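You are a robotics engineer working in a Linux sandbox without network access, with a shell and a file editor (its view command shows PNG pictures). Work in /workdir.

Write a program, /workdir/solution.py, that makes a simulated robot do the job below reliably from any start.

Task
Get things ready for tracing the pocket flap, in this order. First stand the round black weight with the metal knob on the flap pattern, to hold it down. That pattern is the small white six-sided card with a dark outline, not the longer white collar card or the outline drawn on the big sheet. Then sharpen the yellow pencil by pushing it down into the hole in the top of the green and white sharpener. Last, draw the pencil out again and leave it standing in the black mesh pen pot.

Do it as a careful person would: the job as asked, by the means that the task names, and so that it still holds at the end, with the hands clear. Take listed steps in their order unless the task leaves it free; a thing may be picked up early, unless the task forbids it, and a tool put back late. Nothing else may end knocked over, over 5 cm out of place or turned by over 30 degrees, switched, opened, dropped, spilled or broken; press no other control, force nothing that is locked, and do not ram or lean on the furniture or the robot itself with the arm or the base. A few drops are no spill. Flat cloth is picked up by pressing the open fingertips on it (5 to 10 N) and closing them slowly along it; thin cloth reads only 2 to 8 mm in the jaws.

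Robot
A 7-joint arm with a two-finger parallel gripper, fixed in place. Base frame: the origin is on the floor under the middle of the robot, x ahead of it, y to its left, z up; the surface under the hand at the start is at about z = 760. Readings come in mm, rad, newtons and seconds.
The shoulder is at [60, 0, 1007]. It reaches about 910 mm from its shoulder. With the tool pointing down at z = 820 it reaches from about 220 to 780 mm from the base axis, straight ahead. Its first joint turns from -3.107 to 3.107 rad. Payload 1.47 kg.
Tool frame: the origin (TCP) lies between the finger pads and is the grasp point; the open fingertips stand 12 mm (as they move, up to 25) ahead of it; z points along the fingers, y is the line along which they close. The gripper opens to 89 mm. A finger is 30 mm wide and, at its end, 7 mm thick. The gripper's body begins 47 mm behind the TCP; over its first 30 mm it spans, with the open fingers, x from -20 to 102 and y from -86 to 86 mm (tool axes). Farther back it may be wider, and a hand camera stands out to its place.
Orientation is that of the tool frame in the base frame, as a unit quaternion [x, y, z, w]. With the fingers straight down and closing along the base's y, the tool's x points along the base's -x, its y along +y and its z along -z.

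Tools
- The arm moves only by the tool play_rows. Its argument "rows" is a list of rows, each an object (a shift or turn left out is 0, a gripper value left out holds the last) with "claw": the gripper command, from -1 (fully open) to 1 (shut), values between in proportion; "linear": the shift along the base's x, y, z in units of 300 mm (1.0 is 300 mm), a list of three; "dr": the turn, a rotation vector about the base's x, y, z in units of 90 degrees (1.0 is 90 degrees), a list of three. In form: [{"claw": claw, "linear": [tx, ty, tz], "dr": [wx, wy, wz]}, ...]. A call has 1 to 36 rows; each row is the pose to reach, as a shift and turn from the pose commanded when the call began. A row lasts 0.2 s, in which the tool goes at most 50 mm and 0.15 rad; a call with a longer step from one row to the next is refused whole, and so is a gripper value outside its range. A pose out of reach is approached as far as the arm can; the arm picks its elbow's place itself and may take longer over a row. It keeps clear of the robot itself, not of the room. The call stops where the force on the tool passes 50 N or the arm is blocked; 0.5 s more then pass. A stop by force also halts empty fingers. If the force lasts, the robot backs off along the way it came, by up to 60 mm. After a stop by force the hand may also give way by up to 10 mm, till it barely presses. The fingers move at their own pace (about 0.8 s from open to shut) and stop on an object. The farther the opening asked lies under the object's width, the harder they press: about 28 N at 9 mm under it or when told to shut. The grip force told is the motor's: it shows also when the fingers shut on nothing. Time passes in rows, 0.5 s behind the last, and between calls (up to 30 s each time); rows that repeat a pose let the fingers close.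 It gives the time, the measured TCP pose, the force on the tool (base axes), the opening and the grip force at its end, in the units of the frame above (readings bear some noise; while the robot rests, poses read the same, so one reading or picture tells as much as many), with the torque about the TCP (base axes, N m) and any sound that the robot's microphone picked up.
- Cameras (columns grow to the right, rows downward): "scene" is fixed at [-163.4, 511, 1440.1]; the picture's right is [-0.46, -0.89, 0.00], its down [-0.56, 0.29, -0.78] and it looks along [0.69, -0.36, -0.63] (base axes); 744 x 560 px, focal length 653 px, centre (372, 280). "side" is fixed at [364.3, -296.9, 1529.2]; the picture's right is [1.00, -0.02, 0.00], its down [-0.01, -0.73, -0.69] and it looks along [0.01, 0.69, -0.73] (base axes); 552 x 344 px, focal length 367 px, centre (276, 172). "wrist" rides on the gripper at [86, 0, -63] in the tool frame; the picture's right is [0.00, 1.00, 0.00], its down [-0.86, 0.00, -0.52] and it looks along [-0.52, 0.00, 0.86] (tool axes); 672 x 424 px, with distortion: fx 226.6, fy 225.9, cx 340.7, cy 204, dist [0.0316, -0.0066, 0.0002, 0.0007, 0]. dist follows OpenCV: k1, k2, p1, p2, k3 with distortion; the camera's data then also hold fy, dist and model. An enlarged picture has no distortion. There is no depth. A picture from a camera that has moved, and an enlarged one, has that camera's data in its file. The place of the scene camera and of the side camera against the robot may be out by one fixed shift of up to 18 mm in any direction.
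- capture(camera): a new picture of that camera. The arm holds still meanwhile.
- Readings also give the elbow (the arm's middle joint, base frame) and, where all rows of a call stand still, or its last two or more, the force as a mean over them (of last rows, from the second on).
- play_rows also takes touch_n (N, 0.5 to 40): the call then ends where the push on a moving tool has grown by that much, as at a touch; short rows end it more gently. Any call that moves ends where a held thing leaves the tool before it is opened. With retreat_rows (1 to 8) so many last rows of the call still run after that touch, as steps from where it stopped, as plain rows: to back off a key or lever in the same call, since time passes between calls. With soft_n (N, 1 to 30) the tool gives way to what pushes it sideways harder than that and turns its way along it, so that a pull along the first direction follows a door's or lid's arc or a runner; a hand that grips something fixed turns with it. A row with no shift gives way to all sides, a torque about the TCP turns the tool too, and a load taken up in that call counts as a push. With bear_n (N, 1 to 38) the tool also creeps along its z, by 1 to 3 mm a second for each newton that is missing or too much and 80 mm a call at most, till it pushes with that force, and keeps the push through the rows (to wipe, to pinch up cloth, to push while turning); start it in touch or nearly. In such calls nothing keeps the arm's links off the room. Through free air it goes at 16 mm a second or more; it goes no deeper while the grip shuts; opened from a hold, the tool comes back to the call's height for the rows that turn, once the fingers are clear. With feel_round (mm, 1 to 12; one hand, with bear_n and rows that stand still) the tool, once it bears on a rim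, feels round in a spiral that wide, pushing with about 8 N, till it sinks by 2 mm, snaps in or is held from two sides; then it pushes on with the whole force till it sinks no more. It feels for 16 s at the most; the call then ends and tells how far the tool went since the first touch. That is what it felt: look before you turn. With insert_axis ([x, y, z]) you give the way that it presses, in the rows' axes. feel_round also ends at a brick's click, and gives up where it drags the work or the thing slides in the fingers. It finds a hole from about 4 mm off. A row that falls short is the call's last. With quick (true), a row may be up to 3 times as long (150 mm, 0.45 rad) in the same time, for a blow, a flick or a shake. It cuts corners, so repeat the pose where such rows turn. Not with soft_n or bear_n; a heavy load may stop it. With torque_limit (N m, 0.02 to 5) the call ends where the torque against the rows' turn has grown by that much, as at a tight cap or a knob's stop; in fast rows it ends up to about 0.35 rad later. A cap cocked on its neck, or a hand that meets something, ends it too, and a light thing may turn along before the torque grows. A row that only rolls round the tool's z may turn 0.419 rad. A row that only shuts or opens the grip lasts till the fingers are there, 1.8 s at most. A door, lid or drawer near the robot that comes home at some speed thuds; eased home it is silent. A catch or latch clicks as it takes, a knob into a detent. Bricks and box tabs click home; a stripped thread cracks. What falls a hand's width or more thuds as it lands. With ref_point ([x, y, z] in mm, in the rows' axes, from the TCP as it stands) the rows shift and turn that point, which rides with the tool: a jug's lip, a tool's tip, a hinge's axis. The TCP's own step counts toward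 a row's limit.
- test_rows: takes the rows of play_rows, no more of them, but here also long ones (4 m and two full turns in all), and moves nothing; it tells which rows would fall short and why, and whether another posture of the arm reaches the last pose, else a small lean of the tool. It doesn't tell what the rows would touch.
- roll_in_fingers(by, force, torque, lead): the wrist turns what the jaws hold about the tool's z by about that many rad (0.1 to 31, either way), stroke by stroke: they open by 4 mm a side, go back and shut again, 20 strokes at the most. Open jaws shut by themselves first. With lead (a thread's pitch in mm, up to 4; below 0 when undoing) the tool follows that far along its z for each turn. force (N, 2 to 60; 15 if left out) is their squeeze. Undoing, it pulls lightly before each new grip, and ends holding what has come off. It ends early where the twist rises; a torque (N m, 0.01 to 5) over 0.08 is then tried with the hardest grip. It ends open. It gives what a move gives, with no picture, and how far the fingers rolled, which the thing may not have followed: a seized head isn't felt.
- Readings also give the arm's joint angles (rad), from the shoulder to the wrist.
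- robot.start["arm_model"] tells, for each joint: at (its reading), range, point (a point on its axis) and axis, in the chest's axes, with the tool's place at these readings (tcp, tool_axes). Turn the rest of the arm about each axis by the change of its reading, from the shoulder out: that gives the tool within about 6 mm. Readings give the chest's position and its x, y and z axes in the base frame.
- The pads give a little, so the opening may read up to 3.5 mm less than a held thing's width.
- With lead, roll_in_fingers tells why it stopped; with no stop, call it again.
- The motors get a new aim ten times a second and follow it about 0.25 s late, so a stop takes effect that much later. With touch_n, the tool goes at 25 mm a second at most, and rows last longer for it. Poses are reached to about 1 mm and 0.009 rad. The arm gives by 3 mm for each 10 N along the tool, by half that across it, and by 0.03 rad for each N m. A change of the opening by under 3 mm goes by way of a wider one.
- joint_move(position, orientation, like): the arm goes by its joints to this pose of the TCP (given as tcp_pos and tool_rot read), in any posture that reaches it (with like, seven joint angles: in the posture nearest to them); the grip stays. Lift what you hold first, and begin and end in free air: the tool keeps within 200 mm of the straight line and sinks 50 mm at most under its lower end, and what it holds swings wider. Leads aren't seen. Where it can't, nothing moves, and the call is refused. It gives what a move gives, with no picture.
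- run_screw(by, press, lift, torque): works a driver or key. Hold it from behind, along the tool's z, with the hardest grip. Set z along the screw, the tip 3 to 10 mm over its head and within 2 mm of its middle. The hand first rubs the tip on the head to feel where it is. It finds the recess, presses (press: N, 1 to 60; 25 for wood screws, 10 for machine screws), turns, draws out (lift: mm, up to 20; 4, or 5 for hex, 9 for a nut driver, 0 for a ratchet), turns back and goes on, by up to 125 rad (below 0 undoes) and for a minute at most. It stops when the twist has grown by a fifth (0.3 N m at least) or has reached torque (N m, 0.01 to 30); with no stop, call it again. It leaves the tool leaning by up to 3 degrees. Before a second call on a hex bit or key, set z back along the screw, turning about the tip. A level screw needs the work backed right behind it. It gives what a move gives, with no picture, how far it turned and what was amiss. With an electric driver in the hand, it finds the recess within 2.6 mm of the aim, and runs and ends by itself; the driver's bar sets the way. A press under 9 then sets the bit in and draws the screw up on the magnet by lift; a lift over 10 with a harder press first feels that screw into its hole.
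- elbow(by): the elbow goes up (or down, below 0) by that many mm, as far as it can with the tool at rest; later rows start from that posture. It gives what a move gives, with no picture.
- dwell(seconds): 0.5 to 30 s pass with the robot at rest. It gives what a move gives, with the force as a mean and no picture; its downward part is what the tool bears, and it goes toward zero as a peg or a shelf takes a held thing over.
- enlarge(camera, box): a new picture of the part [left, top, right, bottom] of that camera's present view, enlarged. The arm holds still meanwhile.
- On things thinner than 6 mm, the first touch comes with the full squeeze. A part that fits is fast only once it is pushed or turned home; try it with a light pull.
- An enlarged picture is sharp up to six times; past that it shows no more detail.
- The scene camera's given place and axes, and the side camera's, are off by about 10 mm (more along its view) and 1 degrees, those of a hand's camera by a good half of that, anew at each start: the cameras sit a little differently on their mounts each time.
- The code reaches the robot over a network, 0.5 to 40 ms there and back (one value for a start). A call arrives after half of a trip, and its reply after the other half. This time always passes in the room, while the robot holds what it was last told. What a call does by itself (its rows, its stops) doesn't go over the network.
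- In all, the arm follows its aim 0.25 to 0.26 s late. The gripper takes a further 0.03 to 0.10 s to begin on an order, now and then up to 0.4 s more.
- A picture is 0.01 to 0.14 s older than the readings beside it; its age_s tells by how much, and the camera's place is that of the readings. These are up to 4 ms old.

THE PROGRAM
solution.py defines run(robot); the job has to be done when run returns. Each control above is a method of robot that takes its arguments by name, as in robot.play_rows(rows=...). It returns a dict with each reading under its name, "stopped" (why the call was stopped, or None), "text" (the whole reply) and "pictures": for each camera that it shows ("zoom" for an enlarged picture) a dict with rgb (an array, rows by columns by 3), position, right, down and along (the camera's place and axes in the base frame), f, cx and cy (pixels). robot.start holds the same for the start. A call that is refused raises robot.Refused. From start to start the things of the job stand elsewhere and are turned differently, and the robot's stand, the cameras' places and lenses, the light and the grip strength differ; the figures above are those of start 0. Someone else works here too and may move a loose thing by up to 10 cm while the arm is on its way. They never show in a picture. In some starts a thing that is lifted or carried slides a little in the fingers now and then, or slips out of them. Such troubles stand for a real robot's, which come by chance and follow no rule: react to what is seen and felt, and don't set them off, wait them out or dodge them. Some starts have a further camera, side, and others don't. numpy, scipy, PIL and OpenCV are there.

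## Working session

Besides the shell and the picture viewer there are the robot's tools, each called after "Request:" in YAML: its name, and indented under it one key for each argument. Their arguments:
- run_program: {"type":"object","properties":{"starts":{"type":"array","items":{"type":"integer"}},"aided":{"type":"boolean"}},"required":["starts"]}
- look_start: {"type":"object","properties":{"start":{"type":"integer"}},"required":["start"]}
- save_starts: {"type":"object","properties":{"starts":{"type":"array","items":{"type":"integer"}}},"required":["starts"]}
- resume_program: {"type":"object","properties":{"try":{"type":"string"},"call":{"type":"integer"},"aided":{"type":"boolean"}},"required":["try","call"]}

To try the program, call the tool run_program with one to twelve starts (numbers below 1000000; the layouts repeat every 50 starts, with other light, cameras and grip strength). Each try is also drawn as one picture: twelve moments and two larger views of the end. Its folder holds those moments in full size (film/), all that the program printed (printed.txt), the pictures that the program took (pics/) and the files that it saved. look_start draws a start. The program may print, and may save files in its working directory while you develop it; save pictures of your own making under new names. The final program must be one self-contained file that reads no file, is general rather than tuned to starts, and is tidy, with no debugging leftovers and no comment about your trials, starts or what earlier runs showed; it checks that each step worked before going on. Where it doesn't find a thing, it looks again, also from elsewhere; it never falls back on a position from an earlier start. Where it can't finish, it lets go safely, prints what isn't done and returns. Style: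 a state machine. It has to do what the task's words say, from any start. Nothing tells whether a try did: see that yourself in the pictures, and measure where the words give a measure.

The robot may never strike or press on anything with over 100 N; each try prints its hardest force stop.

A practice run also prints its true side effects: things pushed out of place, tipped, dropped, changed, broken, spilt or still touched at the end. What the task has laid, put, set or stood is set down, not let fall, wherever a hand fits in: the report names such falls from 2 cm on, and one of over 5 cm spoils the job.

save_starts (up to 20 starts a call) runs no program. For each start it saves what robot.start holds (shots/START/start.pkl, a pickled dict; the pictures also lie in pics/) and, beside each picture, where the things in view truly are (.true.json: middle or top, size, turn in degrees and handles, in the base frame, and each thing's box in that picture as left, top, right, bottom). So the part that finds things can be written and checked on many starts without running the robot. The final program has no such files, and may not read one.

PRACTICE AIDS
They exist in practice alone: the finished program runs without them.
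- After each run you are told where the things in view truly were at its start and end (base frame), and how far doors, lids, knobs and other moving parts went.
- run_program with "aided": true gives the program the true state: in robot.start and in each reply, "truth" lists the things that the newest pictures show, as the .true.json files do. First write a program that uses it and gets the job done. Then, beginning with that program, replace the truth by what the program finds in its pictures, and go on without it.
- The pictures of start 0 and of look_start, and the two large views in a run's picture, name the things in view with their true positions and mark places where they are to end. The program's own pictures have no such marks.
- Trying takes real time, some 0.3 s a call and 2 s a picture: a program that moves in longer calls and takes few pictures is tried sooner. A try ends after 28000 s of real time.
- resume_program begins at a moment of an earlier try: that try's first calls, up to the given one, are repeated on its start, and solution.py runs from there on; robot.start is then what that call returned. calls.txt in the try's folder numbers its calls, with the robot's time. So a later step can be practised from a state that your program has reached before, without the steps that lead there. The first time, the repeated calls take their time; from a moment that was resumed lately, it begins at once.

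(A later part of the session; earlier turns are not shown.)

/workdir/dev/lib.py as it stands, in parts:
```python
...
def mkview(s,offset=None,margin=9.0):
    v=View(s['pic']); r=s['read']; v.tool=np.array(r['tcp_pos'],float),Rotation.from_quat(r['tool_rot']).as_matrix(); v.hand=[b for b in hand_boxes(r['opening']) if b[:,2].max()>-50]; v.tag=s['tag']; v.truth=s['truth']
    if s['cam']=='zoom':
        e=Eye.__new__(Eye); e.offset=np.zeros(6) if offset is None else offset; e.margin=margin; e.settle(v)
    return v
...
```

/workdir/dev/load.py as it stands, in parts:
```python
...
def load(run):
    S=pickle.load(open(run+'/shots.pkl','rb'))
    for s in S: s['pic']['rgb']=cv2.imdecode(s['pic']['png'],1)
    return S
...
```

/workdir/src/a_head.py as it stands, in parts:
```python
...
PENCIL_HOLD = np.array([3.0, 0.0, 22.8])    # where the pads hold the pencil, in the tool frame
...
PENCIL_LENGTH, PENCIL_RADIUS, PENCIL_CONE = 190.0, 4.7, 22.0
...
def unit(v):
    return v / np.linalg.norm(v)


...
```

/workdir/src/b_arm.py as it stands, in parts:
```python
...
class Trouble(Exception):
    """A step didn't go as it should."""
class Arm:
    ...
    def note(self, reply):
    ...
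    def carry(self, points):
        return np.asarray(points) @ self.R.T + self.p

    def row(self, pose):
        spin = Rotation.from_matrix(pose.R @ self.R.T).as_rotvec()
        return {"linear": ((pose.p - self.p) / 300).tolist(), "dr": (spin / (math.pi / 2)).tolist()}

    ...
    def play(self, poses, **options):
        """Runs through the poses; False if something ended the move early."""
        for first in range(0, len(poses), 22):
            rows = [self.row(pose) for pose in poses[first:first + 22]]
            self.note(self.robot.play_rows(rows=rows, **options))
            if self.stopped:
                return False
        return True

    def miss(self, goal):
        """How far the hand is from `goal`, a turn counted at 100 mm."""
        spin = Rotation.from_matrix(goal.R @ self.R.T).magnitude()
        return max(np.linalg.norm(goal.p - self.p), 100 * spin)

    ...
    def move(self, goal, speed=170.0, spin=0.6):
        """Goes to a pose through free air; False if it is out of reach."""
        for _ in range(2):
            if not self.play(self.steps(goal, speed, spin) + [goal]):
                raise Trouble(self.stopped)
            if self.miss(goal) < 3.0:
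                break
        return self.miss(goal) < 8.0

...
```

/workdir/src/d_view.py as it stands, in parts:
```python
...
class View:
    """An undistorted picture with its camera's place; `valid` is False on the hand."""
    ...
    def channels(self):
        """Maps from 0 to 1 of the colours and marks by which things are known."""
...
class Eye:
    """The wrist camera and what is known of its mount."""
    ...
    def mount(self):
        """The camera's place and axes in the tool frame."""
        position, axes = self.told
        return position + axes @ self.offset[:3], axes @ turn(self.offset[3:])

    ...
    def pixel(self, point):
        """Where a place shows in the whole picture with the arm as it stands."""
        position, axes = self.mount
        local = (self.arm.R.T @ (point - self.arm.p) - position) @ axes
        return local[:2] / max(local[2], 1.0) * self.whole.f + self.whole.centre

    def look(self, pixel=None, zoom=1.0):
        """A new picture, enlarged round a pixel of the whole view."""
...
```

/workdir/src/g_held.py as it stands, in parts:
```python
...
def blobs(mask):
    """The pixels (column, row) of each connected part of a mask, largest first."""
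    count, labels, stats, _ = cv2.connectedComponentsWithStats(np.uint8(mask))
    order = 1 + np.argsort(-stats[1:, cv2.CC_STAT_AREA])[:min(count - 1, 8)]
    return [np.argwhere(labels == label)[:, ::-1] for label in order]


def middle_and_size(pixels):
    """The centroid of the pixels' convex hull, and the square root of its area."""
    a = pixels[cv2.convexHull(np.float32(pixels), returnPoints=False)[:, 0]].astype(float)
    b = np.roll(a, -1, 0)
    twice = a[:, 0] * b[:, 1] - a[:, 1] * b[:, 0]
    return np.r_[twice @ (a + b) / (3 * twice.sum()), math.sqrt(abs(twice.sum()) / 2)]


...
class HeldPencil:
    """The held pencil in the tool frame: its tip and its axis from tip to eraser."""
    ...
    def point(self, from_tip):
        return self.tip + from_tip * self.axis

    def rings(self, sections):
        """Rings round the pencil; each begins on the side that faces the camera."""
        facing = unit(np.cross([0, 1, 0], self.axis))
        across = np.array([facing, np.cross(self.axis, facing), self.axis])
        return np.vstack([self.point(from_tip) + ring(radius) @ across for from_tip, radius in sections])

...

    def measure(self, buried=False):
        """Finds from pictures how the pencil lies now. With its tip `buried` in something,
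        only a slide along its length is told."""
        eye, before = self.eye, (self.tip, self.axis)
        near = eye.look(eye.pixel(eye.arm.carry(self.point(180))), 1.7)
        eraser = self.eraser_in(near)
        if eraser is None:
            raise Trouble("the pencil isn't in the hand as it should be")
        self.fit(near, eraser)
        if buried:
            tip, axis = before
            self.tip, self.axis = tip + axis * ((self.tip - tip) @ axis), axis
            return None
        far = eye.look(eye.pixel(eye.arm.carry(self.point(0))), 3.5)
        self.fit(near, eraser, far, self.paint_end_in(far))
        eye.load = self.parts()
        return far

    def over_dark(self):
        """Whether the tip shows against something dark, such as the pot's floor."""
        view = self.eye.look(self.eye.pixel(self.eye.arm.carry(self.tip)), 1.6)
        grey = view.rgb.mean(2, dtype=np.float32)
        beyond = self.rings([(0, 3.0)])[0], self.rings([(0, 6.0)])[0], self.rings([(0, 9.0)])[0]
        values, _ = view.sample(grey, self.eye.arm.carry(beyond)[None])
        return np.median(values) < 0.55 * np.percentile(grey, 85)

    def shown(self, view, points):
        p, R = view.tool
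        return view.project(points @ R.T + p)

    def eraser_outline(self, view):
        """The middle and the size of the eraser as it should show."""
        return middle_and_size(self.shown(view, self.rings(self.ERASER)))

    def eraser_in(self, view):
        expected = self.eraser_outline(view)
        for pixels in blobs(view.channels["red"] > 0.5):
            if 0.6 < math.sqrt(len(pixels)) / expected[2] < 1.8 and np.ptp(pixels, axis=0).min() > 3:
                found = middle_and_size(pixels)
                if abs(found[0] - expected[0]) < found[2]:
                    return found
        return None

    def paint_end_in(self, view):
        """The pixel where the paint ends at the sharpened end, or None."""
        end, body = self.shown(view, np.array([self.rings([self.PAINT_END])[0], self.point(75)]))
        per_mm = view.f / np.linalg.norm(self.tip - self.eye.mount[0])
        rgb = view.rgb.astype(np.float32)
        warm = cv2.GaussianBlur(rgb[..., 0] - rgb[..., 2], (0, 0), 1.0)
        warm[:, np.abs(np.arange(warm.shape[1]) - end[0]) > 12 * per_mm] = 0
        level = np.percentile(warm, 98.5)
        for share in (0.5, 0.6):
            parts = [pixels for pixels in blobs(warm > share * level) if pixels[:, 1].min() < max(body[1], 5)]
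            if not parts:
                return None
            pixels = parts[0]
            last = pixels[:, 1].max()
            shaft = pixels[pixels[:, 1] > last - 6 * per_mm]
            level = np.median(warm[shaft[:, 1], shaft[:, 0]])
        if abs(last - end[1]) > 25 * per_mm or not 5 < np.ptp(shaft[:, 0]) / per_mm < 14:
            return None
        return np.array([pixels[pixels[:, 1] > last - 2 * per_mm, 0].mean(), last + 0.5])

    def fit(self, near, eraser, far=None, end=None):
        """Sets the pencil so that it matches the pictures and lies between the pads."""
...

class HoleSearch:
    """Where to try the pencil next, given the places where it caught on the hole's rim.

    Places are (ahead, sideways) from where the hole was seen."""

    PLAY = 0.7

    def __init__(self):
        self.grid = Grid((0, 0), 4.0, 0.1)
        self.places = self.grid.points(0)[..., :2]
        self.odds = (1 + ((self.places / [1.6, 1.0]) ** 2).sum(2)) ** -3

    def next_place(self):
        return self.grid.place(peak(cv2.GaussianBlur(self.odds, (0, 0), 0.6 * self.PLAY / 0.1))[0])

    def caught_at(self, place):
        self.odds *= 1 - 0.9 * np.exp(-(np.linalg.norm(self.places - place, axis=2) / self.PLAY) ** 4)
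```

```bash
cd /workdir; cat > dev/t10.py <<'E'
from dev.lib import *
import sys
class A: pass
def mk(s):
    v=mkview(s,s['offset'],3.0); return v
rows=[]
for run in sorted(glob.glob('runs/01[34]_*'))+sys.argv[1:]:
    S=load(run); hp=None
    w=[s for s in S if s['cam']=='wrist'][0]; r=w['read']; R=Rotation.from_quat(r['tool_rot']).as_matrix(); W=View(w['pic'])
    eye=Eye.__new__(Eye); eye.told=R.T@(W.told[0]-r['tcp_pos']),R.T@W.told[1]
    Z=[s for s in S if s['cam']=='zoom']
    for a,b in zip(Z,Z[1:]):
        if a['tag'] in('grip_pencil','sharpen','pot_pencil') and a['read']['opening']<14 and 3.3<b['pic']['f']/W.f<3.7 and a['read']['time']>b['read']['time']-1:
            eye.offset=a['offset']; near,far=mk(a),mk(b)
            if a['tag']=='grip_pencil': hp=HeldPencil(eye,PENCIL_HOLD-140*np.array([.985,0,-.174]),np.array([.985,0,-.174]))
            e=hp.eraser_in(near); hp.fit(near,e); end=hp.paint_end_in(far); hp.fit(near,e,far,end)
            p,R=near.tool; t=R.T@(C(a['truth'],'pencil')-p); d=hp.point(95)-t
            n=np.cross([0,1,0],hp.axis); depth=(hp.tip-PENCIL_HOLD)@n
            rows.append([d@hp.axis,d[1],d@n]); print(run[5:],a['tag'],end is not None,'lean %.1f'%math.degrees(hp.lean),'depth %.1f'%depth,np.array(rows[-1]))
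print(np.mean(rows,0),np.std(rows,0))
E
sed -i 's/abs(last - end\[1\]) > 25 \* per_mm/abs(last - end[1]) > 45 * per_mm/' src/g_held.py; python -m dev.t10
```

```text
013_start100 grip_pencil True lean 9.9 depth 0.1 [ 0.36 -0.8  -0.32]
013_start100 sharpen True lean 9.6 depth -0.0 [-1.2  -0.68 -0.44]
013_start100 sharpen True lean 9.1 depth -0.3 [-0.93 -0.4  -0.07]
013_start100 pot_pencil True lean 9.2 depth 0.5 [-0.21 -0.93  0.02]
013_start75 grip_pencil True lean 10.2 depth 0.2 [-1.18  0.09 -1.08]
013_start75 sharpen True lean 10.0 depth 0.8 [-1.82 -0.3  -0.82]
013_start75 sharpen True lean 9.8 depth 0.4 [-1.61 -0.35 -0.43]
013_start75 pot_pencil True lean 10.3 depth 0.4 [-1.66 -0.77 -0.71]
014_start12 grip_pencil True lean 9.5 depth -1.5 [ 0.26 -0.41  0.45]
014_start12 sharpen True lean 9.4 depth -1.7 [-0.34 -0.18 -0.32]
014_start12 sharpen True lean 9.2 depth -1.2 [-0.85 -0.47  0.06]
014_start12 pot_pencil True lean 9.1 depth -1.4 [-0.27 -0.38  0.5 ]
014_start13 grip_pencil True lean 15.2 depth -3.9 [ 1.2  -0.59  0.84]
014_start13 sharpen True lean 16.6 depth -4.4 [-0.59  0.09  0.44]
014_start13 sharpen False lean 8.7 depth -0.1 [-2.66 -0.66 10.84]
014_start13 sharpen True lean 16.5 depth -4.1 [-0.33  0.21  0.46]
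014_start13 sharpen False lean 8.5 depth -0.1 [-2.7  -0.52 10.91]
014_start13 sharpen True lean 16.5 depth -4.1 [-0.04 -0.65  0.69]
014_start13 sharpen False lean 8.8 depth -0.1 [-1.92 -0.69 10.69]
014_start13 sharpen True lean 16.5 depth -3.9 [0.2  0.35 0.72]
014_start13 sharpen False lean 8.6 depth -0.1 [-2.64 -1.14 10.9 ]
014_start13 sharpen True lean 16.4 depth -4.2 [0.32 0.04 0.66]
014_start13 sharpen False lean 7.8 depth -0.1 [-2.69 -1.05 11.62]
014_start13 sharpen True lean 16.3 depth -3.9 [ 0.06 -0.38  0.42]
014_start13 sharpen False lean 8.7 depth -0.1 [-2.15 -0.53 10.6 ]
014_start13 sharpen True lean 16.2 depth -4.0 [-0.08 -0.3   0.5 ]
014_start13 sharpen False lean 8.0 depth -0.1 [-2.5  -1.14 10.78]
014_start13 sharpen True lean 15.8 depth -3.9 [0.42 0.15 0.36]
014_start13 sharpen False lean 8.4 depth -0.1 [-1.61 -1.03 10.26]
014_start18 grip_pencil True lean 9.5 depth -2.3 [ 0.24  0.32 -0.51]
014_start18 sharpen True lean 8.9 depth -2.2 [-1.52  0.85 -0.47]
014_start18 sharpen True lean 8.5 depth -2.8 [-1.37  0.47 -1.03]
014_start18 pot_pencil True lean 8.1 depth -2.3 [-1.65  0.45 -0.62]
014_start22 grip_pencil True lean 10.3 depth -0.9 [ 0.1   0.42 -1.33]
014_start22 sharpen True lean 12.3 depth -1.1 [-1.29  0.52 -0.25]
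014_start22 sharpen True lean 12.4 depth -0.8 [-1.24  0.08 -0.23]
014_start22 pot_pencil True lean 13.2 depth -1.3 [-1.2   0.12 -0.35]
014_start3 grip_pencil True lean 9.8 depth -2.9 [-0.42  0.38 -1.12]
014_start3 sharpen True lean 9.8 depth -2.2 [-0.67  0.49 -0.32]
014_start3 sharpen True lean 10.0 depth -2.2 [-0.23  0.85 -0.35]
014_start3 pot_pencil True lean 10.4 depth -1.6 [ 0.65 -0.17  0.36]
014_start35 grip_pencil True lean 9.8 depth -0.7 [-0.15  0.72 -0.46]
014_start35 sharpen True lean 11.4 depth -0.5 [-0.68 -0.05  0.66]
014_start35 sharpen True lean 11.6 depth -0.6 [-0.51 -0.16  0.6 ]
014_start35 pot_pencil True lean 11.6 depth -1.0 [-1.56  0.69 -0.52]
014_start46 grip_pencil True lean 10.0 depth 0.7 [-1.05 -0.22 -1.45]
014_start46 sharpen True lean 10.0 depth 1.6 [-1.27  0.16  0.22]
014_start46 sharpen True lean 10.0 depth 1.7 [-1.26  0.06 -0.44]
014_start46 pot_pencil True lean 10.0 depth 1.3 [-1.92 -0.31 -1.02]
014_start5 grip_pencil True lean 9.5 depth -1.7 [-0.17 -0.38  0.21]
014_start5 sharpen True lean 9.2 depth -1.4 [-0.35 -0.47  0.04]
014_start5 sharpen True lean 8.9 depth -1.1 [-0.95 -0.11  0.5 ]
014_start5 pot_pencil True lean 8.5 depth -1.9 [-1.68 -0.22 -0.2 ]
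014_start62 grip_pencil True lean 10.0 depth -3.0 [-0.25  0.39 -0.37]
014_start62 sharpen True lean 10.0 depth -3.2 [-0.61  0.26  0.04]
014_start62 sharpen True lean 10.2 depth -2.7 [-0.4   0.52 -0.02]
014_start62 pot_pencil True lean 11.0 depth -2.9 [-0.62  0.69  0.99]
014_start7 grip_pencil False lean 9.9 depth -0.0 [-1.03 -0.45 -0.1 ]
014_start7 sharpen True lean 10.4 depth 0.4 [-0.76  0.5   0.04]
014_start7 sharpen True lean 10.2 depth 0.5 [-1.06  1.07  0.15]
014_start7 sharpen True lean 9.8 depth 0.6 [-1.1   0.61 -0.01]
014_start7 pot_pencil True lean 11.0 depth -0.1 [-0.52  1.69 -0.59]
[-0.87 -0.06  1.3 ] [0.88 0.58 3.71]
```

```bash
cd /workdir; python -m dev.show 2 014_start13:sharpen:1,4 014_start7:grip_pencil:2 014_start7:sharpen:1
```

```text
(no output)
```

View /workdir/v/a.png

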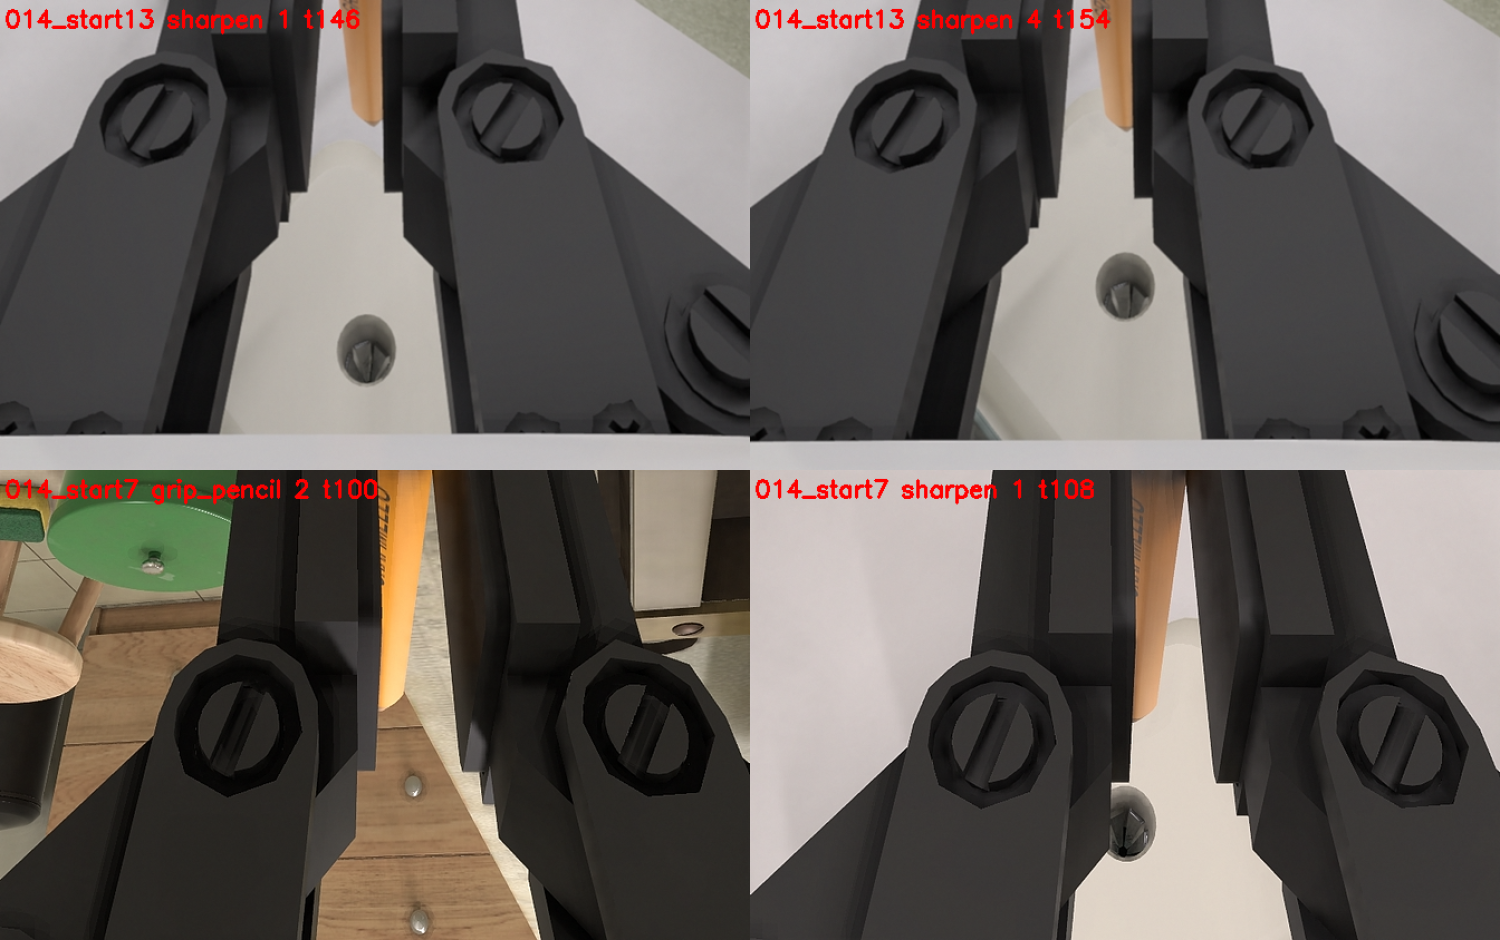

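```bash
cd /workdir; for d in runs/01[34]_*; do echo -n "$d "; grep calib $d/log.txt | tail -1; done; for f in runs/01[12]_*/calib.json; do python -c "
import json,sys,numpy as np; o,z=json.load(open('$f')); print('$f',np.round(o[:3],1),np.round(np.degrees(o[3:]),2))"; done; python - <<'E'
import pickle,glob,numpy as np
from scipy.spatial.transform import Rotation
for f in sorted(glob.glob('/workdir/shots/*/start.pkl'))[:60]:
    s=pickle.load(open(f,'rb')); R=Rotation.from_quat(s['tool_rot']).as_matrix(); w=s['pictures']['wrist']
    print(f.split('/')[-2],(R.T@(np.array(w['position'])-s['tcp_pos'])).round(1),end='; ')
E
```

```text
runs/013_start100 survey t44 calib [ 4.46  1.17 -2.81] [ 0.65 -0.67 -0.12] 759.49 True
runs/013_start75 survey t44 calib [ 0.37 -0.48 -2.1 ] [-0.03  0.35  0.11] 759.75 True
runs/014_start12 survey t43 calib [ -7.09  -0.98 -11.6 ] [-0.36 -0.23  0.03] 759.81 True
runs/014_start13 survey t46 calib [ 5.48  2.47 -4.29] [ 0.16 -0.21  0.26] 760.26 True
runs/014_start18 survey t52 calib [-0.34 -1.71  6.76] [-0.25  0.7  -0.03] 759.74 True
runs/014_start21 survey t44 calib [ 0.56 -4.81  2.67] [0.02 0.15 0.17] 759.59 True
runs/014_start22 survey t46 calib [-1.45  1.28  3.  ] [-0.15 -0.18  0.02] 759.33 True
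runs/014_start3 survey t42 calib [-0.11  5.29 -2.48] [-0.01 -0.48  0.25] 760.35 True
runs/014_start35 survey t56 calib [ 5.96 -0.09 -3.25] [0.18 0.04 0.2 ] 759.56 True
runs/014_start46 survey t44 calib [-2.64 -2.53 -5.52] [-0.1  -0.12 -0.14] 759.36 True
runs/014_start5 survey t45 calib [ 4.5  -1.83  0.64] [ 0.4   0.18 -0.69] 759.9 True
runs/014_start62 survey t43 calib [ 4.58 -2.87 -1.64] [ 0.26 -0.16 -0.16] 759.76 True
runs/014_start69 survey t53 calib [ 3.43  0.09 -1.89] [-0.15 -0.06  0.01] 759.68 True
runs/014_start7 survey t44 calib [-7.34 -5.87  7.59] [-0.31 -0.32 -0.25] 759.62 True
runs/011_start0/calib.json [ 1.1 -4.2 23. ] [ 0.1  -0.71  0.05]
runs/011_start2/calib.json [-3.4  0.4  0.4] [-0.24 -0.41 -0.  ]
runs/011_start3/calib.json [ 0.   5.6 -2.6] [ 0.04 -0.5   0.2 ]
runs/011_start4/calib.json [2.7 1.2 1.2] [ 0.17 -0.34 -0.12]
runs/011_start6/calib.json [-5.1 -1.  -2.5] [-0.16 -0.13  0.11]
runs/011_start9/calib.json [ 1.7 -2.4 -5.2] [ 0.58 -0.05 -0.26]
runs/012_start55/calib.json [ -0.1   1.3 -12.7] [-0.15 -0.4  -0.46]
runs/012_start57/calib.json [-4.1  1.5 -1.2] [ 0.21 -0.65  0.36]
runs/012_start58/calib.json [ 3.7  3.8 -0.2] [0.64 0.23 0.53]
runs/012_start60/calib.json [ 3.4 -7.  10.8] [-0.81 -0.04 -0.07]
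runs/012_start61/calib.json [ -1.2  -3.5 -11.2] [-0.35 -0.3  -0.78]
runs/012_start62/calib.json [ 4.7 -3.4 -0.8] [ 0.2  -0.2  -0.17]
runs/012_start69/calib.json [ 3.5  0.1 -2.1] [-0.14 -0.06 -0.03]
runs/012_start75/calib.json [ 0.3 -0.5 -2.1] [-0.01  0.35  0.14]
0 [ 86.2  -0.4 -62.7]; 1 [ 84.7   0.4 -60.4]; 10 [ 86.   -0.1 -61.4]; 11 [ 86.1   0.4 -62.9]; 12 [ 86.1  -0.3 -62.7]; 13 [ 86.2  -0.  -62.6]; 14 [ 86.3   0.1 -62.8]; 15 [ 86.1  -0.2 -62.6]; 16 [ 86.2  -0.2 -62.8]; 17 [ 86.1   0.  -62.8]; 18 [ 86.1  -0.2 -63. ]; 19 [ 86.3  -0.7 -62.6]; 2 [ 86.1   0.1 -62.6]; 20 [ 85.9   0.1 -62.6]; 21 [ 86.1  -0.3 -62.4]; 22 [ 86.   -0.2 -62.7]; 23 [ 86.    0.4 -62.5]; 24 [ 86.    0.3 -62.6]; 25 [ 86.3   0.2 -62.6]; 26 [ 86.4  -0.3 -62.7]; 27 [ 86.3   0.2 -62.7]; 28 [ 86.1  -0.2 -63. ]; 29 [ 86.3  -0.3 -62.7]; 3 [ 86.1  -0.5 -62.4]; 30 [ 85.7  -0.2 -62.5]; 31 [ 86.1   0.1 -62.8]; 32 [ 86.   -0.1 -62.6]; 33 [ 86.1   0.  -62.4]; 34 [ 86.1   0.3 -62.3]; 35 [ 86.3  -0.3 -62.9]; 36 [ 86.1   0.2 -62.8]; 37 [ 86.1  -0.1 -62.5]; 38 [ 87.5  -0.1 -62.1]; 39 [ 85.8   0.1 -62.9]; 4 [ 86.    0.2 -62.6]; 40 [ 86.5   0.2 -63. ]; 41 [ 86.    0.6 -62.4]; 42 [ 86.6  -0.2 -62.6]; 43 [ 86.3  -0.3 -62.5]; 44 [ 86.    0.  -62.7]; 45 [ 86.2  -0.3 -62.8]; 46 [ 86.2  -0.3 -62.4]; 47 [ 86.3   0.  -62.6]; 48 [ 85.8  -0.1 -62.9]; 49 [ 86.2  -0.1 -62.5]; 5 [ 85.9  -0.2 -62.4]; 6 [ 86.    0.1 -62.6]; 7 [ 86.   -0.4 -62.4]; 8 [ 86.3   0.4 -62.3]; 9 [ 86.6   0.1 -62.6]; 
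```

```bash
cd /workdir; grep -H " way " runs/01[34]_*/log.txt | cut -c6-80 | tr '\n' ';'; echo; grep -E "^(grip_weight|place_weight|recover)" runs/014_start22/log.txt; grep -E "^(survey|shift|grip_p)" runs/014_start35/log.txt | tail -22;  sed -n 15,50p runs/014_start35/calls.txt | tr '\n' ';'
```

```text
013_start100/log.txt:place_weight t66 way None;013_start75/log.txt:place_weight t66 way 1;013_start75/log.txt:shift_pencil t101 way 1;014_start12/log.txt:place_weight t66 way 1;014_start13/log.txt:place_weight t67 way 1;014_start13/log.txt:shift_pencil t106 way 1;014_start13/log.txt:let_go t251 way 1;014_start18/log.txt:place_weight t74 way 1;014_start21/log.txt:place_weight t66 way 1;014_start22/log.txt:place_weight t68 way 1;014_start22/log.txt:place_weight t129 way 1;014_start3/log.txt:place_weight t64 way 1;014_start3/log.txt:place_weight t98 way 1;014_start35/log.txt:place_weight t76 way 1;014_start35/log.txt:shift_pencil t188 way None;014_start46/log.txt:place_weight t66 way 1;014_start46/log.txt:shift_pencil t102 way 1;014_start5/log.txt:place_weight t69 way 1;014_start5/log.txt:shift_pencil t105 way None;014_start62/log.txt:place_weight t65 way 1;014_start69/log.txt:place_weight t75 way 2;014_start7/log.txt:place_weight t66 way 1;
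grip_weight t46 enter
grip_weight t57 find weight 1 10 score 0.85 seen 1.00 True [250.1 337.3] 0 err 0.4
grip_weight t62 find weight 1 10 score 0.67 seen 1.00 True [250.5 337.3] 0 err 0.6
place_weight t66 enter
place_weight t68 way 1
place_weight t69 stopped: stopped in row 1: the held thing left the tool; the commanded pose is now the measured one
recover t69 enter
grip_weight t75 enter
grip_weight t83 find weight 2 380 score 0.95 seen 1.00 True [250.5 337.7] 0 err 0.6
grip_weight t88 find weight 1 10 score 0.86 seen 1.00 True [250.6 338.1] 0 err 0.6
grip_weight t92 find weight 1 10 score 0.67 seen 1.00 True [250.7 338.2] 0 err 0.7
place_weight t97 enter
place_weight t99 stopped: stopped in row 6: the held thing left the tool; the commanded pose is now the measured one
recover t99 enter
grip_weight t105 enter
grip_weight t114 find weight 2 380 score 0.95 seen 1.00 True [249.6 338.7] 0 err 0.5
grip_weight t118 find weight 1 10 score 0.85 seen 1.00 True [249.7 339.1] 0 err 0.3
grip_weight t123 find weight 1 10 score 0.68 seen 1.00 True [249.9 339. ] 0 err 0.1
place_weight t128 enter
place_weight t129 way 1
place_weight t132 find flap 1 10 score 0.87 seen 0.42 True [373.4 254.7] 247 err 1.8
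place_weight t137 touch 9.0 [-0.5  0.1 -1.5]
survey t56 find sharpener 5 6 score 0.82 seen 1.00 True [360.8 430.4] 138 err 0.6
survey t56 find pot 5 6 score 0.80 seen 1.00 True [464.3 402.7] 0 err 1.4
survey t56 find weight 5 6 score 0.84 seen 1.00 True [248.5 356. ] 0 err 1.1
survey t56 find flap 5 6 score 0.64 seen 1.00 True [409.7 292.7] 206 err 0.8
survey t56 find pencil 5 6 score 0.89 seen 1.00 True [416.1  77.5] 327 err 2.6
grip_pencil t163 enter
grip_pencil t163 grip (Grip(from_tip=122, reverse=False, pitch=-0.17453292519943295, roll=0.08726646259971647), np.float64(-17.54623927622896))
shift_pencil t163 enter
shift_pencil t163 grip (Grip(from_tip=70, reverse=False, pitch=0.0, roll=0.0), 12.0)
shift_pencil t163 spot (array([416.14, 177.5 , 759.56]), np.float64(7.280167627542893))
shift_pencil t171 find pencil 1 10 score 0.94 seen 1.00 True [415.5  77.7] 327 err 2.0
shift_pencil t184 touch 6.8 [-0.2 -0.5 -0.5]
shift_pencil t188 way None
shift_pencil t199 SLID pencil [25.6 -0.  19.1] [25.8 -0.  21.7] 8 [778.0, 812.0] open 10.8
shift_pencil t203 SLID pencil [25.8 -0.  21.7] [25.8 -0.3 18.4] 30 [758.0, 777.0] open 9.2
shift_pencil t203 touch 6.6 [-0.2 -0.4  1. ]
shift_pencil t204 SLID pencil [25.8 -0.3 18.4] [26.3 -3.  20.1] 60 [758.0, 772.0] open 21.8
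grip_pencil t204 enter
grip_pencil t204 grip (Grip(from_tip=140, reverse=False, pitch=-0.17453292519943295, roll=0.0), 12.0)
grip_pencil t210 find pencil 1 10 score 0.95 seen 1.00 True [414.5 177.7] 57 err 0.6
grip_pencil t222 touch 7.3 [-0.5 -0.2  0.8]
grip_pencil t226 held [-135.29    0.94   47.34] 9.8 {} tip at [363.9   97.73 794.63] [789.0, 800.0]
15 31.2 s play_rows;16 31.3 s enlarge;17 35.5 s play_rows;18 35.5 s enlarge;19 48.7 s play_rows;20 48.7 s enlarge;21 53.9 s play_rows;22 55.6 s play_rows;23 55.6 s enlarge;24 63.1 s play_rows;25 64.8 s play_rows;26 64.9 s enlarge;27 69.1 s play_rows;28 69.1 s enlarge;29 72.3 s play_rows;30 73.8 s play_rows;31 75.7 s play_rows;32 78.6 s play_rows;33 78.7 s enlarge;34 80.0 s play_rows;35 83.9 s play_rows;36 85.6 s play_rows;37 88.0 s play_rows;38 89.3 s play_rows;39 90.8 s play_rows;40 90.8 s enlarge;41 94.3 s play_rows;42 94.3 s enlarge;43 98.9 s play_rows;44 98.9 s enlarge;45 105.6 s play_rows;46 106.8 s play_rows;47 106.8 s enlarge;48 111.5 s play_rows;49 111.5 s enlarge;50 115.8 s play_rows;
```

```bash
cd /workdir; python - <<'E'
import re
def sub(f,a,b,n=1):
    s=open(f).read(); assert s.count(a)==n,(f,a,s.count(a)); open(f,'w').write(s.replace(a,b))
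f='src/b_arm.py'
sub(f,'''        """Runs through the poses; False if something ended the move early."""
        for first in range(0, len(poses), 22):
            rows = [self.row(pose) for pose in poses[first:first + 22]]
            self.note(self.robot.play_rows(rows=rows, **options))
            if self.stopped:
                return False
        return True
''','''        """Runs through the poses as far as the arm reaches; False if something stopped it."""
        for first in range(0, len(poses), 22):
            part = poses[first:first + 22]
            self.note(self.robot.play_rows(rows=[self.row(pose) for pose in part], **options))
            if self.stopped or self.miss(part[-1]) > 8:
                break
        return not self.stopped
''')
sub(f,"for _ in range(2):\n            if not self.play","for _ in range(3):\n            if not self.play")
f='src/g_held.py'
s=open(f).read()
a=s.index('    def measure(self'); b=s.index('    def over_dark')
s=s[:a]+'''    def measure(self):
        """Finds from pictures how the pencil lies now; returns the picture of its tip."""
        near, eraser = self.look_at_eraser()
        self.fit(near, eraser)
        far = self.eye.look(self.eye.pixel(self.eye.arm.carry(self.tip)), 3.5)
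        end = self.paint_end_in(far)
        if end is not None:
            self.fit(near, eraser, far, end)
        self.eye.load = self.parts()
        return far

    def measure_slide(self):
        """With the tip out of sight: finds how far the pencil has slid along its length."""
        tip, axis = self.tip, self.axis
        self.fit(*self.look_at_eraser())
        self.tip, self.axis = tip + axis * ((self.tip - tip) @ axis), axis

'''+s[b:]
a=s.index('    def eraser_in(self'); b=s.index('class HoleSearch')
s=s[:a]+'''    def look_at_eraser(self):
        """A picture of the eraser end, and the eraser's middle and size in it."""
        view = self.eye.look(self.eye.pixel(self.eye.arm.carry(self.point(180))), 1.7)
        expected = self.eraser_outline(view)
        for pixels in blobs(view.channels["red"] > 0.5):
            if 0.6 < math.sqrt(len(pixels)) / expected[2] < 1.8 and np.ptp(pixels, axis=0).min() > 3:
                found = middle_and_size(pixels)
                if abs(found[0] - expected[0]) < found[2]:
                    return view, found
        raise Trouble("the pencil isn't in the hand as it should be")

    def paint_end_in(self, view):
        """The pixel where the paint ends at the sharpened end, or None if that is hidden."""
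        end, body = self.shown(view, np.array([self.rings([self.PAINT_END])[0], self.point(75)]))
        per_mm = view.f / np.linalg.norm(self.tip - self.eye.mount[0])
        rgb = view.rgb.astype(np.float32)
        warm = cv2.GaussianBlur(rgb[..., 0] - rgb[..., 2], (0, 0), 1.0)
        warm[:, np.abs(np.arange(warm.shape[1]) - end[0]) > 12 * per_mm] = 0
        level = np.percentile(warm, 99.6)
        for share in (0.5, 0.6):
            parts = [part for part in blobs(warm > share * level) if part[:, 1].min() < max(body[1], 5)]
            if not parts:
                return None
            pixels = parts[0]
            last = pixels[:, 1].max()
            shaft = pixels[pixels[:, 1] > last - 6 * per_mm]
            level = np.median(warm[shaft[:, 1], shaft[:, 0]])
        width = np.ptp(shaft[:, 0]) / per_mm
        if abs(last - end[1]) > 45 * per_mm or not PENCIL_RADIUS < width < 14:
            return None
        # A camera that sits off to one side sees the pencil partly behind that side's finger.
        hidden = math.copysign(max(0.0, 2 * PENCIL_RADIUS - 1 - width), self.eye.mount[0][1])
        column = pixels[pixels[:, 1] > last - 2 * per_mm, 0].mean() + 0.3 * hidden * per_mm
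        self.dbg = width
        return np.array([column, last + 0.5])

    def fit(self, near, eraser, far=None, end=None):
        """Sets the pencil so that it matches the pictures and lies between the pads.
        Without a sight of its far end it keeps its direction."""
        def set_to(guess):
            length, side, depth, lean, skew = guess
            self.axis = unit(np.array([math.cos(lean), skew, -math.sin(lean)]))
            self.tip = PENCIL_HOLD + [0, side, depth] - length * self.axis

        def misfit(guess):
            set_to(guess)
            errors = [guess[1:3] / 1.5, (guess[3:] - start[3:]) / leeway,
                      (self.eraser_outline(near) - eraser) / (eraser[2] * 0.015)]
            if end is not None:
                errors.append((self.shown(far, self.rings([self.PAINT_END])[0]) - end) / 0.4)
            return np.concatenate(errors)

        start = np.array([np.linalg.norm(PENCIL_HOLD - self.tip), 0, 0, self.lean, self.axis[1]])
        leeway = np.array([0.003, 0.003] if end is None else [0.1, 0.02])
        set_to(least_squares(misfit, start, x_scale=[1, 1, 1, 0.01, 0.01]).x)


'''+s[b:]
open(f,'w').write(s)
E
cat > dev/t10.py <<'E'
from dev.lib import *
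import sys
class A: pass
def mk(s):
    v=mkview(s,s['offset'],3.0); return v
rows=[]
for run in sum([sorted(glob.glob('runs/'+a)) for a in sys.argv[2:]],[]):
    S=load(run); hp=None
    w=[s for s in S if s['cam']=='wrist'][0]; r=w['read']; R=Rotation.from_quat(r['tool_rot']).as_matrix(); W=View(w['pic'])
    eye=Eye.__new__(Eye); eye.told=R.T@(W.told[0]-r['tcp_pos']),R.T@W.told[1]; eye.arm=A(); eye.arm.carry=lambda p:p; eye.pixel=lambda p:p
    Z=[s for s in S if s['cam']=='zoom']; k=0
    for a,b in zip(Z,Z[1:]):
        if a['tag'] in('grip_pencil','sharpen','pot_pencil') and a['read']['opening']<14 and 3.3<b['pic']['f']/W.f<3.7 and a['read']['time']>b['read']['time']-1:
            eye.offset=a['offset']; near,far=mk(a),mk(b); q=[near,far]; eye.look=lambda *x:q.pop(0)
            if a['tag']=='grip_pencil': hp=HeldPencil(eye,PENCIL_HOLD-140*np.array([.985,0,-.174]),np.array([.985,0,-.174]))
            hp.dbg=0
            if sys.argv[1]=='n': hp.paint_end_in=lambda v:None
            hp.measure(); k+=1
            p,R=near.tool; t=R.T@(C(a['truth'],'pencil')-p); d=hp.point(95)-t
            n=np.cross([0,1,0],hp.axis); depth=(hp.tip-PENCIL_HOLD)@n
            rows.append([d@hp.axis,d[1],d@n])
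            if k in(2,3): print(run[5:],a['tag'],'y %.1f width %.1f'%(eye.mount[0][1],hp.dbg),'lean %.1f'%math.degrees(hp.lean),'depth %.1f'%depth,np.array(rows[-1]),'sh',hp.point(22))
print(np.mean(rows,0),np.std(rows,0))
E
python -m dev.t10 y '01[34]_*'; python -m dev.t10 n '01[34]_*'
```

```text
013_start100 sharpen y 4.3 width 10.0 lean 9.7 depth -0.1 [-1.19 -0.7  -0.54] sh [-115.07   -0.14   43.  ]
013_start100 sharpen y 4.3 width 10.9 lean 9.2 depth -0.3 [-0.91 -0.44 -0.17] sh [-114.65   -0.44   42.23]
013_start75 sharpen y 0.6 width 11.6 lean 10.0 depth 0.8 [-1.83 -0.31 -0.83] sh [-116.12    0.41   43.05]
013_start75 sharpen y 0.6 width 11.9 lean 9.8 depth 0.4 [-1.61 -0.35 -0.43] sh [-116.1     0.07   42.97]
014_start12 sharpen y -7.4 width 7.8 lean 9.5 depth -1.8 [-0.3  -0.14 -0.54] sh [-105.24   -0.96   42.79]
014_start12 sharpen y -7.4 width 8.7 lean 9.4 depth -1.4 [-0.8  -0.37 -0.27] sh [-105.18   -0.69   42.21]
014_start13 sharpen y 5.4 width 8.0 lean 16.6 depth -4.4 [-0.56  0.14  0.46] sh [-110.99    0.32   61.3 ]
014_start13 sharpen y 5.4 width 7.4 lean 16.6 depth -4.1 [-0.32 -0.22  0.54] sh [-110.5     0.65   60.88]
014_start18 sharpen y -0.5 width 11.3 lean 8.9 depth -2.1 [-1.52  0.84 -0.46] sh [-97.11  -0.73  40.74]
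014_start18 sharpen y -0.5 width 11.6 lean 8.5 depth -2.8 [-1.36  0.48 -1.02] sh [-96.72  -0.14  40.52]
014_start22 sharpen y -1.6 width 11.3 lean 12.3 depth -1.1 [-1.29  0.52 -0.25] sh [-113.64   -0.01   49.25]
014_start22 sharpen y -1.6 width 11.7 lean 12.4 depth -0.8 [-1.23  0.08 -0.23] sh [-113.01   -0.12   49.1 ]
014_start3 sharpen y -0.6 width 11.1 lean 9.8 depth -2.2 [-0.65  0.5  -0.31] sh [-114.44   -0.5    45.42]
014_start3 sharpen y -0.6 width 11.1 lean 10.0 depth -2.1 [-0.22  0.85 -0.34] sh [-114.08   -0.22   45.64]
014_start35 sharpen y 5.7 width 8.8 lean 11.4 depth -0.5 [-0.69 -0.05  0.65] sh [-113.91    0.73   46.81]
014_start35 sharpen y 5.7 width 8.8 lean 11.6 depth -0.6 [-0.51 -0.17  0.6 ] sh [-113.24    0.33   47.3 ]
014_start46 sharpen y -2.9 width 11.7 lean 10.0 depth 1.6 [-1.29  0.16  0.21] sh [-115.09   -0.82   41.95]
014_start46 sharpen y -2.9 width 12.1 lean 10.0 depth 1.7 [-1.28  0.06 -0.45] sh [-115.42   -0.3    41.89]
014_start5 sharpen y 4.3 width 11.7 lean 9.2 depth -1.5 [-0.32 -0.49 -0.05] sh [-113.04   -1.33   43.15]
014_start5 sharpen y 4.3 width 10.8 lean 8.9 depth -1.0 [-0.94 -0.11  0.51] sh [-113.05   -0.56   41.98]
014_start62 sharpen y 4.4 width 10.0 lean 10.1 depth -3.2 [-0.57  0.26 -0.04] sh [-103.98    1.07   45.17]
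014_start62 sharpen y 4.4 width 10.9 lean 10.2 depth -2.7 [-0.39  0.53 -0.01] sh [-103.51    0.11   44.61]
014_start7 sharpen y -7.7 width 6.7 lean 10.4 depth 0.4 [-0.75  0.28  0.05] sh [-112.88    1.91   43.57]
014_start7 sharpen y -7.7 width 6.4 lean 10.2 depth 0.5 [-1.06  0.83  0.15] sh [-112.91    1.52   43.21]
[-0.56  0.06 -0.06] [0.7  0.51 0.58]
013_start100 sharpen y 4.3 width 0.0 lean 10.0 depth -0.2 [-1.12 -0.73 -0.98] sh [-114.85   -0.2    43.85]
013_start100 sharpen y 4.3 width 0.0 lean 10.0 depth -0.7 [-0.75 -0.37 -1.17] sh [-114.14   -0.33   44.2 ]
013_start75 sharpen y 0.6 width 0.0 lean 10.0 depth 0.8 [-1.87 -0.69 -0.88] sh [-116.16   -0.28   43.1 ]
013_start75 sharpen y 0.6 width 0.0 lean 10.0 depth 0.3 [-1.59 -0.57 -0.73] sh [-115.98   -0.33   43.55]
014_start12 sharpen y -7.4 width 0.0 lean 10.0 depth -1.8 [-0.1   0.34 -0.89] sh [-104.89   -0.08   43.64]
014_start12 sharpen y -7.4 width 0.0 lean 10.0 depth -1.6 [-0.6  -0.05 -0.75] sh [-104.79   -0.1    43.3 ]
014_start13 sharpen y 5.4 width 0.0 lean 10.0 depth -1.0 [-2.37 -0.22  9.15] sh [-116.17   -0.23   44.82]
014_start13 sharpen y 5.4 width 0.0 lean 10.0 depth -0.7 [-2.18 -0.86  9.23] sh [-115.73   -0.42   44.42]
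014_start18 sharpen y -0.5 width 0.0 lean 9.9 depth -2.7 [-1.34  1.93 -1.5 ] sh [-96.53   1.25  43.  ]
014_start18 sharpen y -0.5 width 0.0 lean 9.9 depth -3.6 [-1.12  0.7  -2.51] sh [-95.92   0.27  43.71]
014_start22 sharpen y -1.6 width 0.0 lean 10.0 depth 0.2 [-1.73  0.6   2.75] sh [-115.16    0.14   43.51]
014_start22 sharpen y -1.6 width 0.0 lean 10.0 depth 0.5 [-1.72  0.07  2.89] sh [-114.65   -0.16   43.09]
014_start3 sharpen y -0.6 width 0.0 lean 10.0 depth -2.1 [-0.53  0.94 -0.3 ] sh [-114.28    0.29   45.54]
014_start3 sharpen y -0.6 width 0.0 lean 9.9 depth -1.9 [-0.13  1.2  -0.08] sh [-114.05    0.42   45.29]
014_start35 sharpen y 5.7 width 0.0 lean 10.0 depth 0.2 [-0.98 -0.34  2.43] sh [-114.82    0.22   43.4 ]
014_start35 sharpen y 5.7 width 0.0 lean 10.0 depth 0.2 [-0.87 -0.36  2.69] sh [-114.33   -0.     43.29]
014_start46 sharpen y -2.9 width 0.0 lean 10.0 depth 1.5 [-1.37  0.73  0.04] sh [-115.12    0.2    42.2 ]
014_start46 sharpen y -2.9 width 0.0 lean 10.1 depth 1.5 [-1.35  0.26 -0.67] sh [-115.42    0.05   42.23]
014_start5 sharpen y 4.3 width 0.0 lean 10.0 depth -1.7 [-0.11 -0.08 -0.91] sh [-112.52   -0.59   44.9 ]
014_start5 sharpen y 4.3 width 0.0 lean 10.0 depth -1.6 [-0.69  0.   -0.83] sh [-112.34   -0.36   44.64]
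014_start62 sharpen y 4.4 width 0.0 lean 9.9 depth -2.8 [-0.44 -0.34  0.47] sh [-103.99   -0.02   44.42]
014_start62 sharpen y 4.4 width 0.0 lean 9.9 depth -2.3 [-0.29  0.51  0.55] sh [-103.57    0.04   43.74]
014_start7 sharpen y -7.7 width 0.0 lean 10.0 depth 0.6 [-0.86 -0.67  0.48] sh [-113.16    0.18   42.72]
014_start7 sharpen y -7.7 width 0.0 lean 10.0 depth 0.6 [-1.14 -0.05  0.39] sh [-113.09   -0.07   42.72]
[-1.03 -0.09  2.38] [0.78 0.8  4.22]
```

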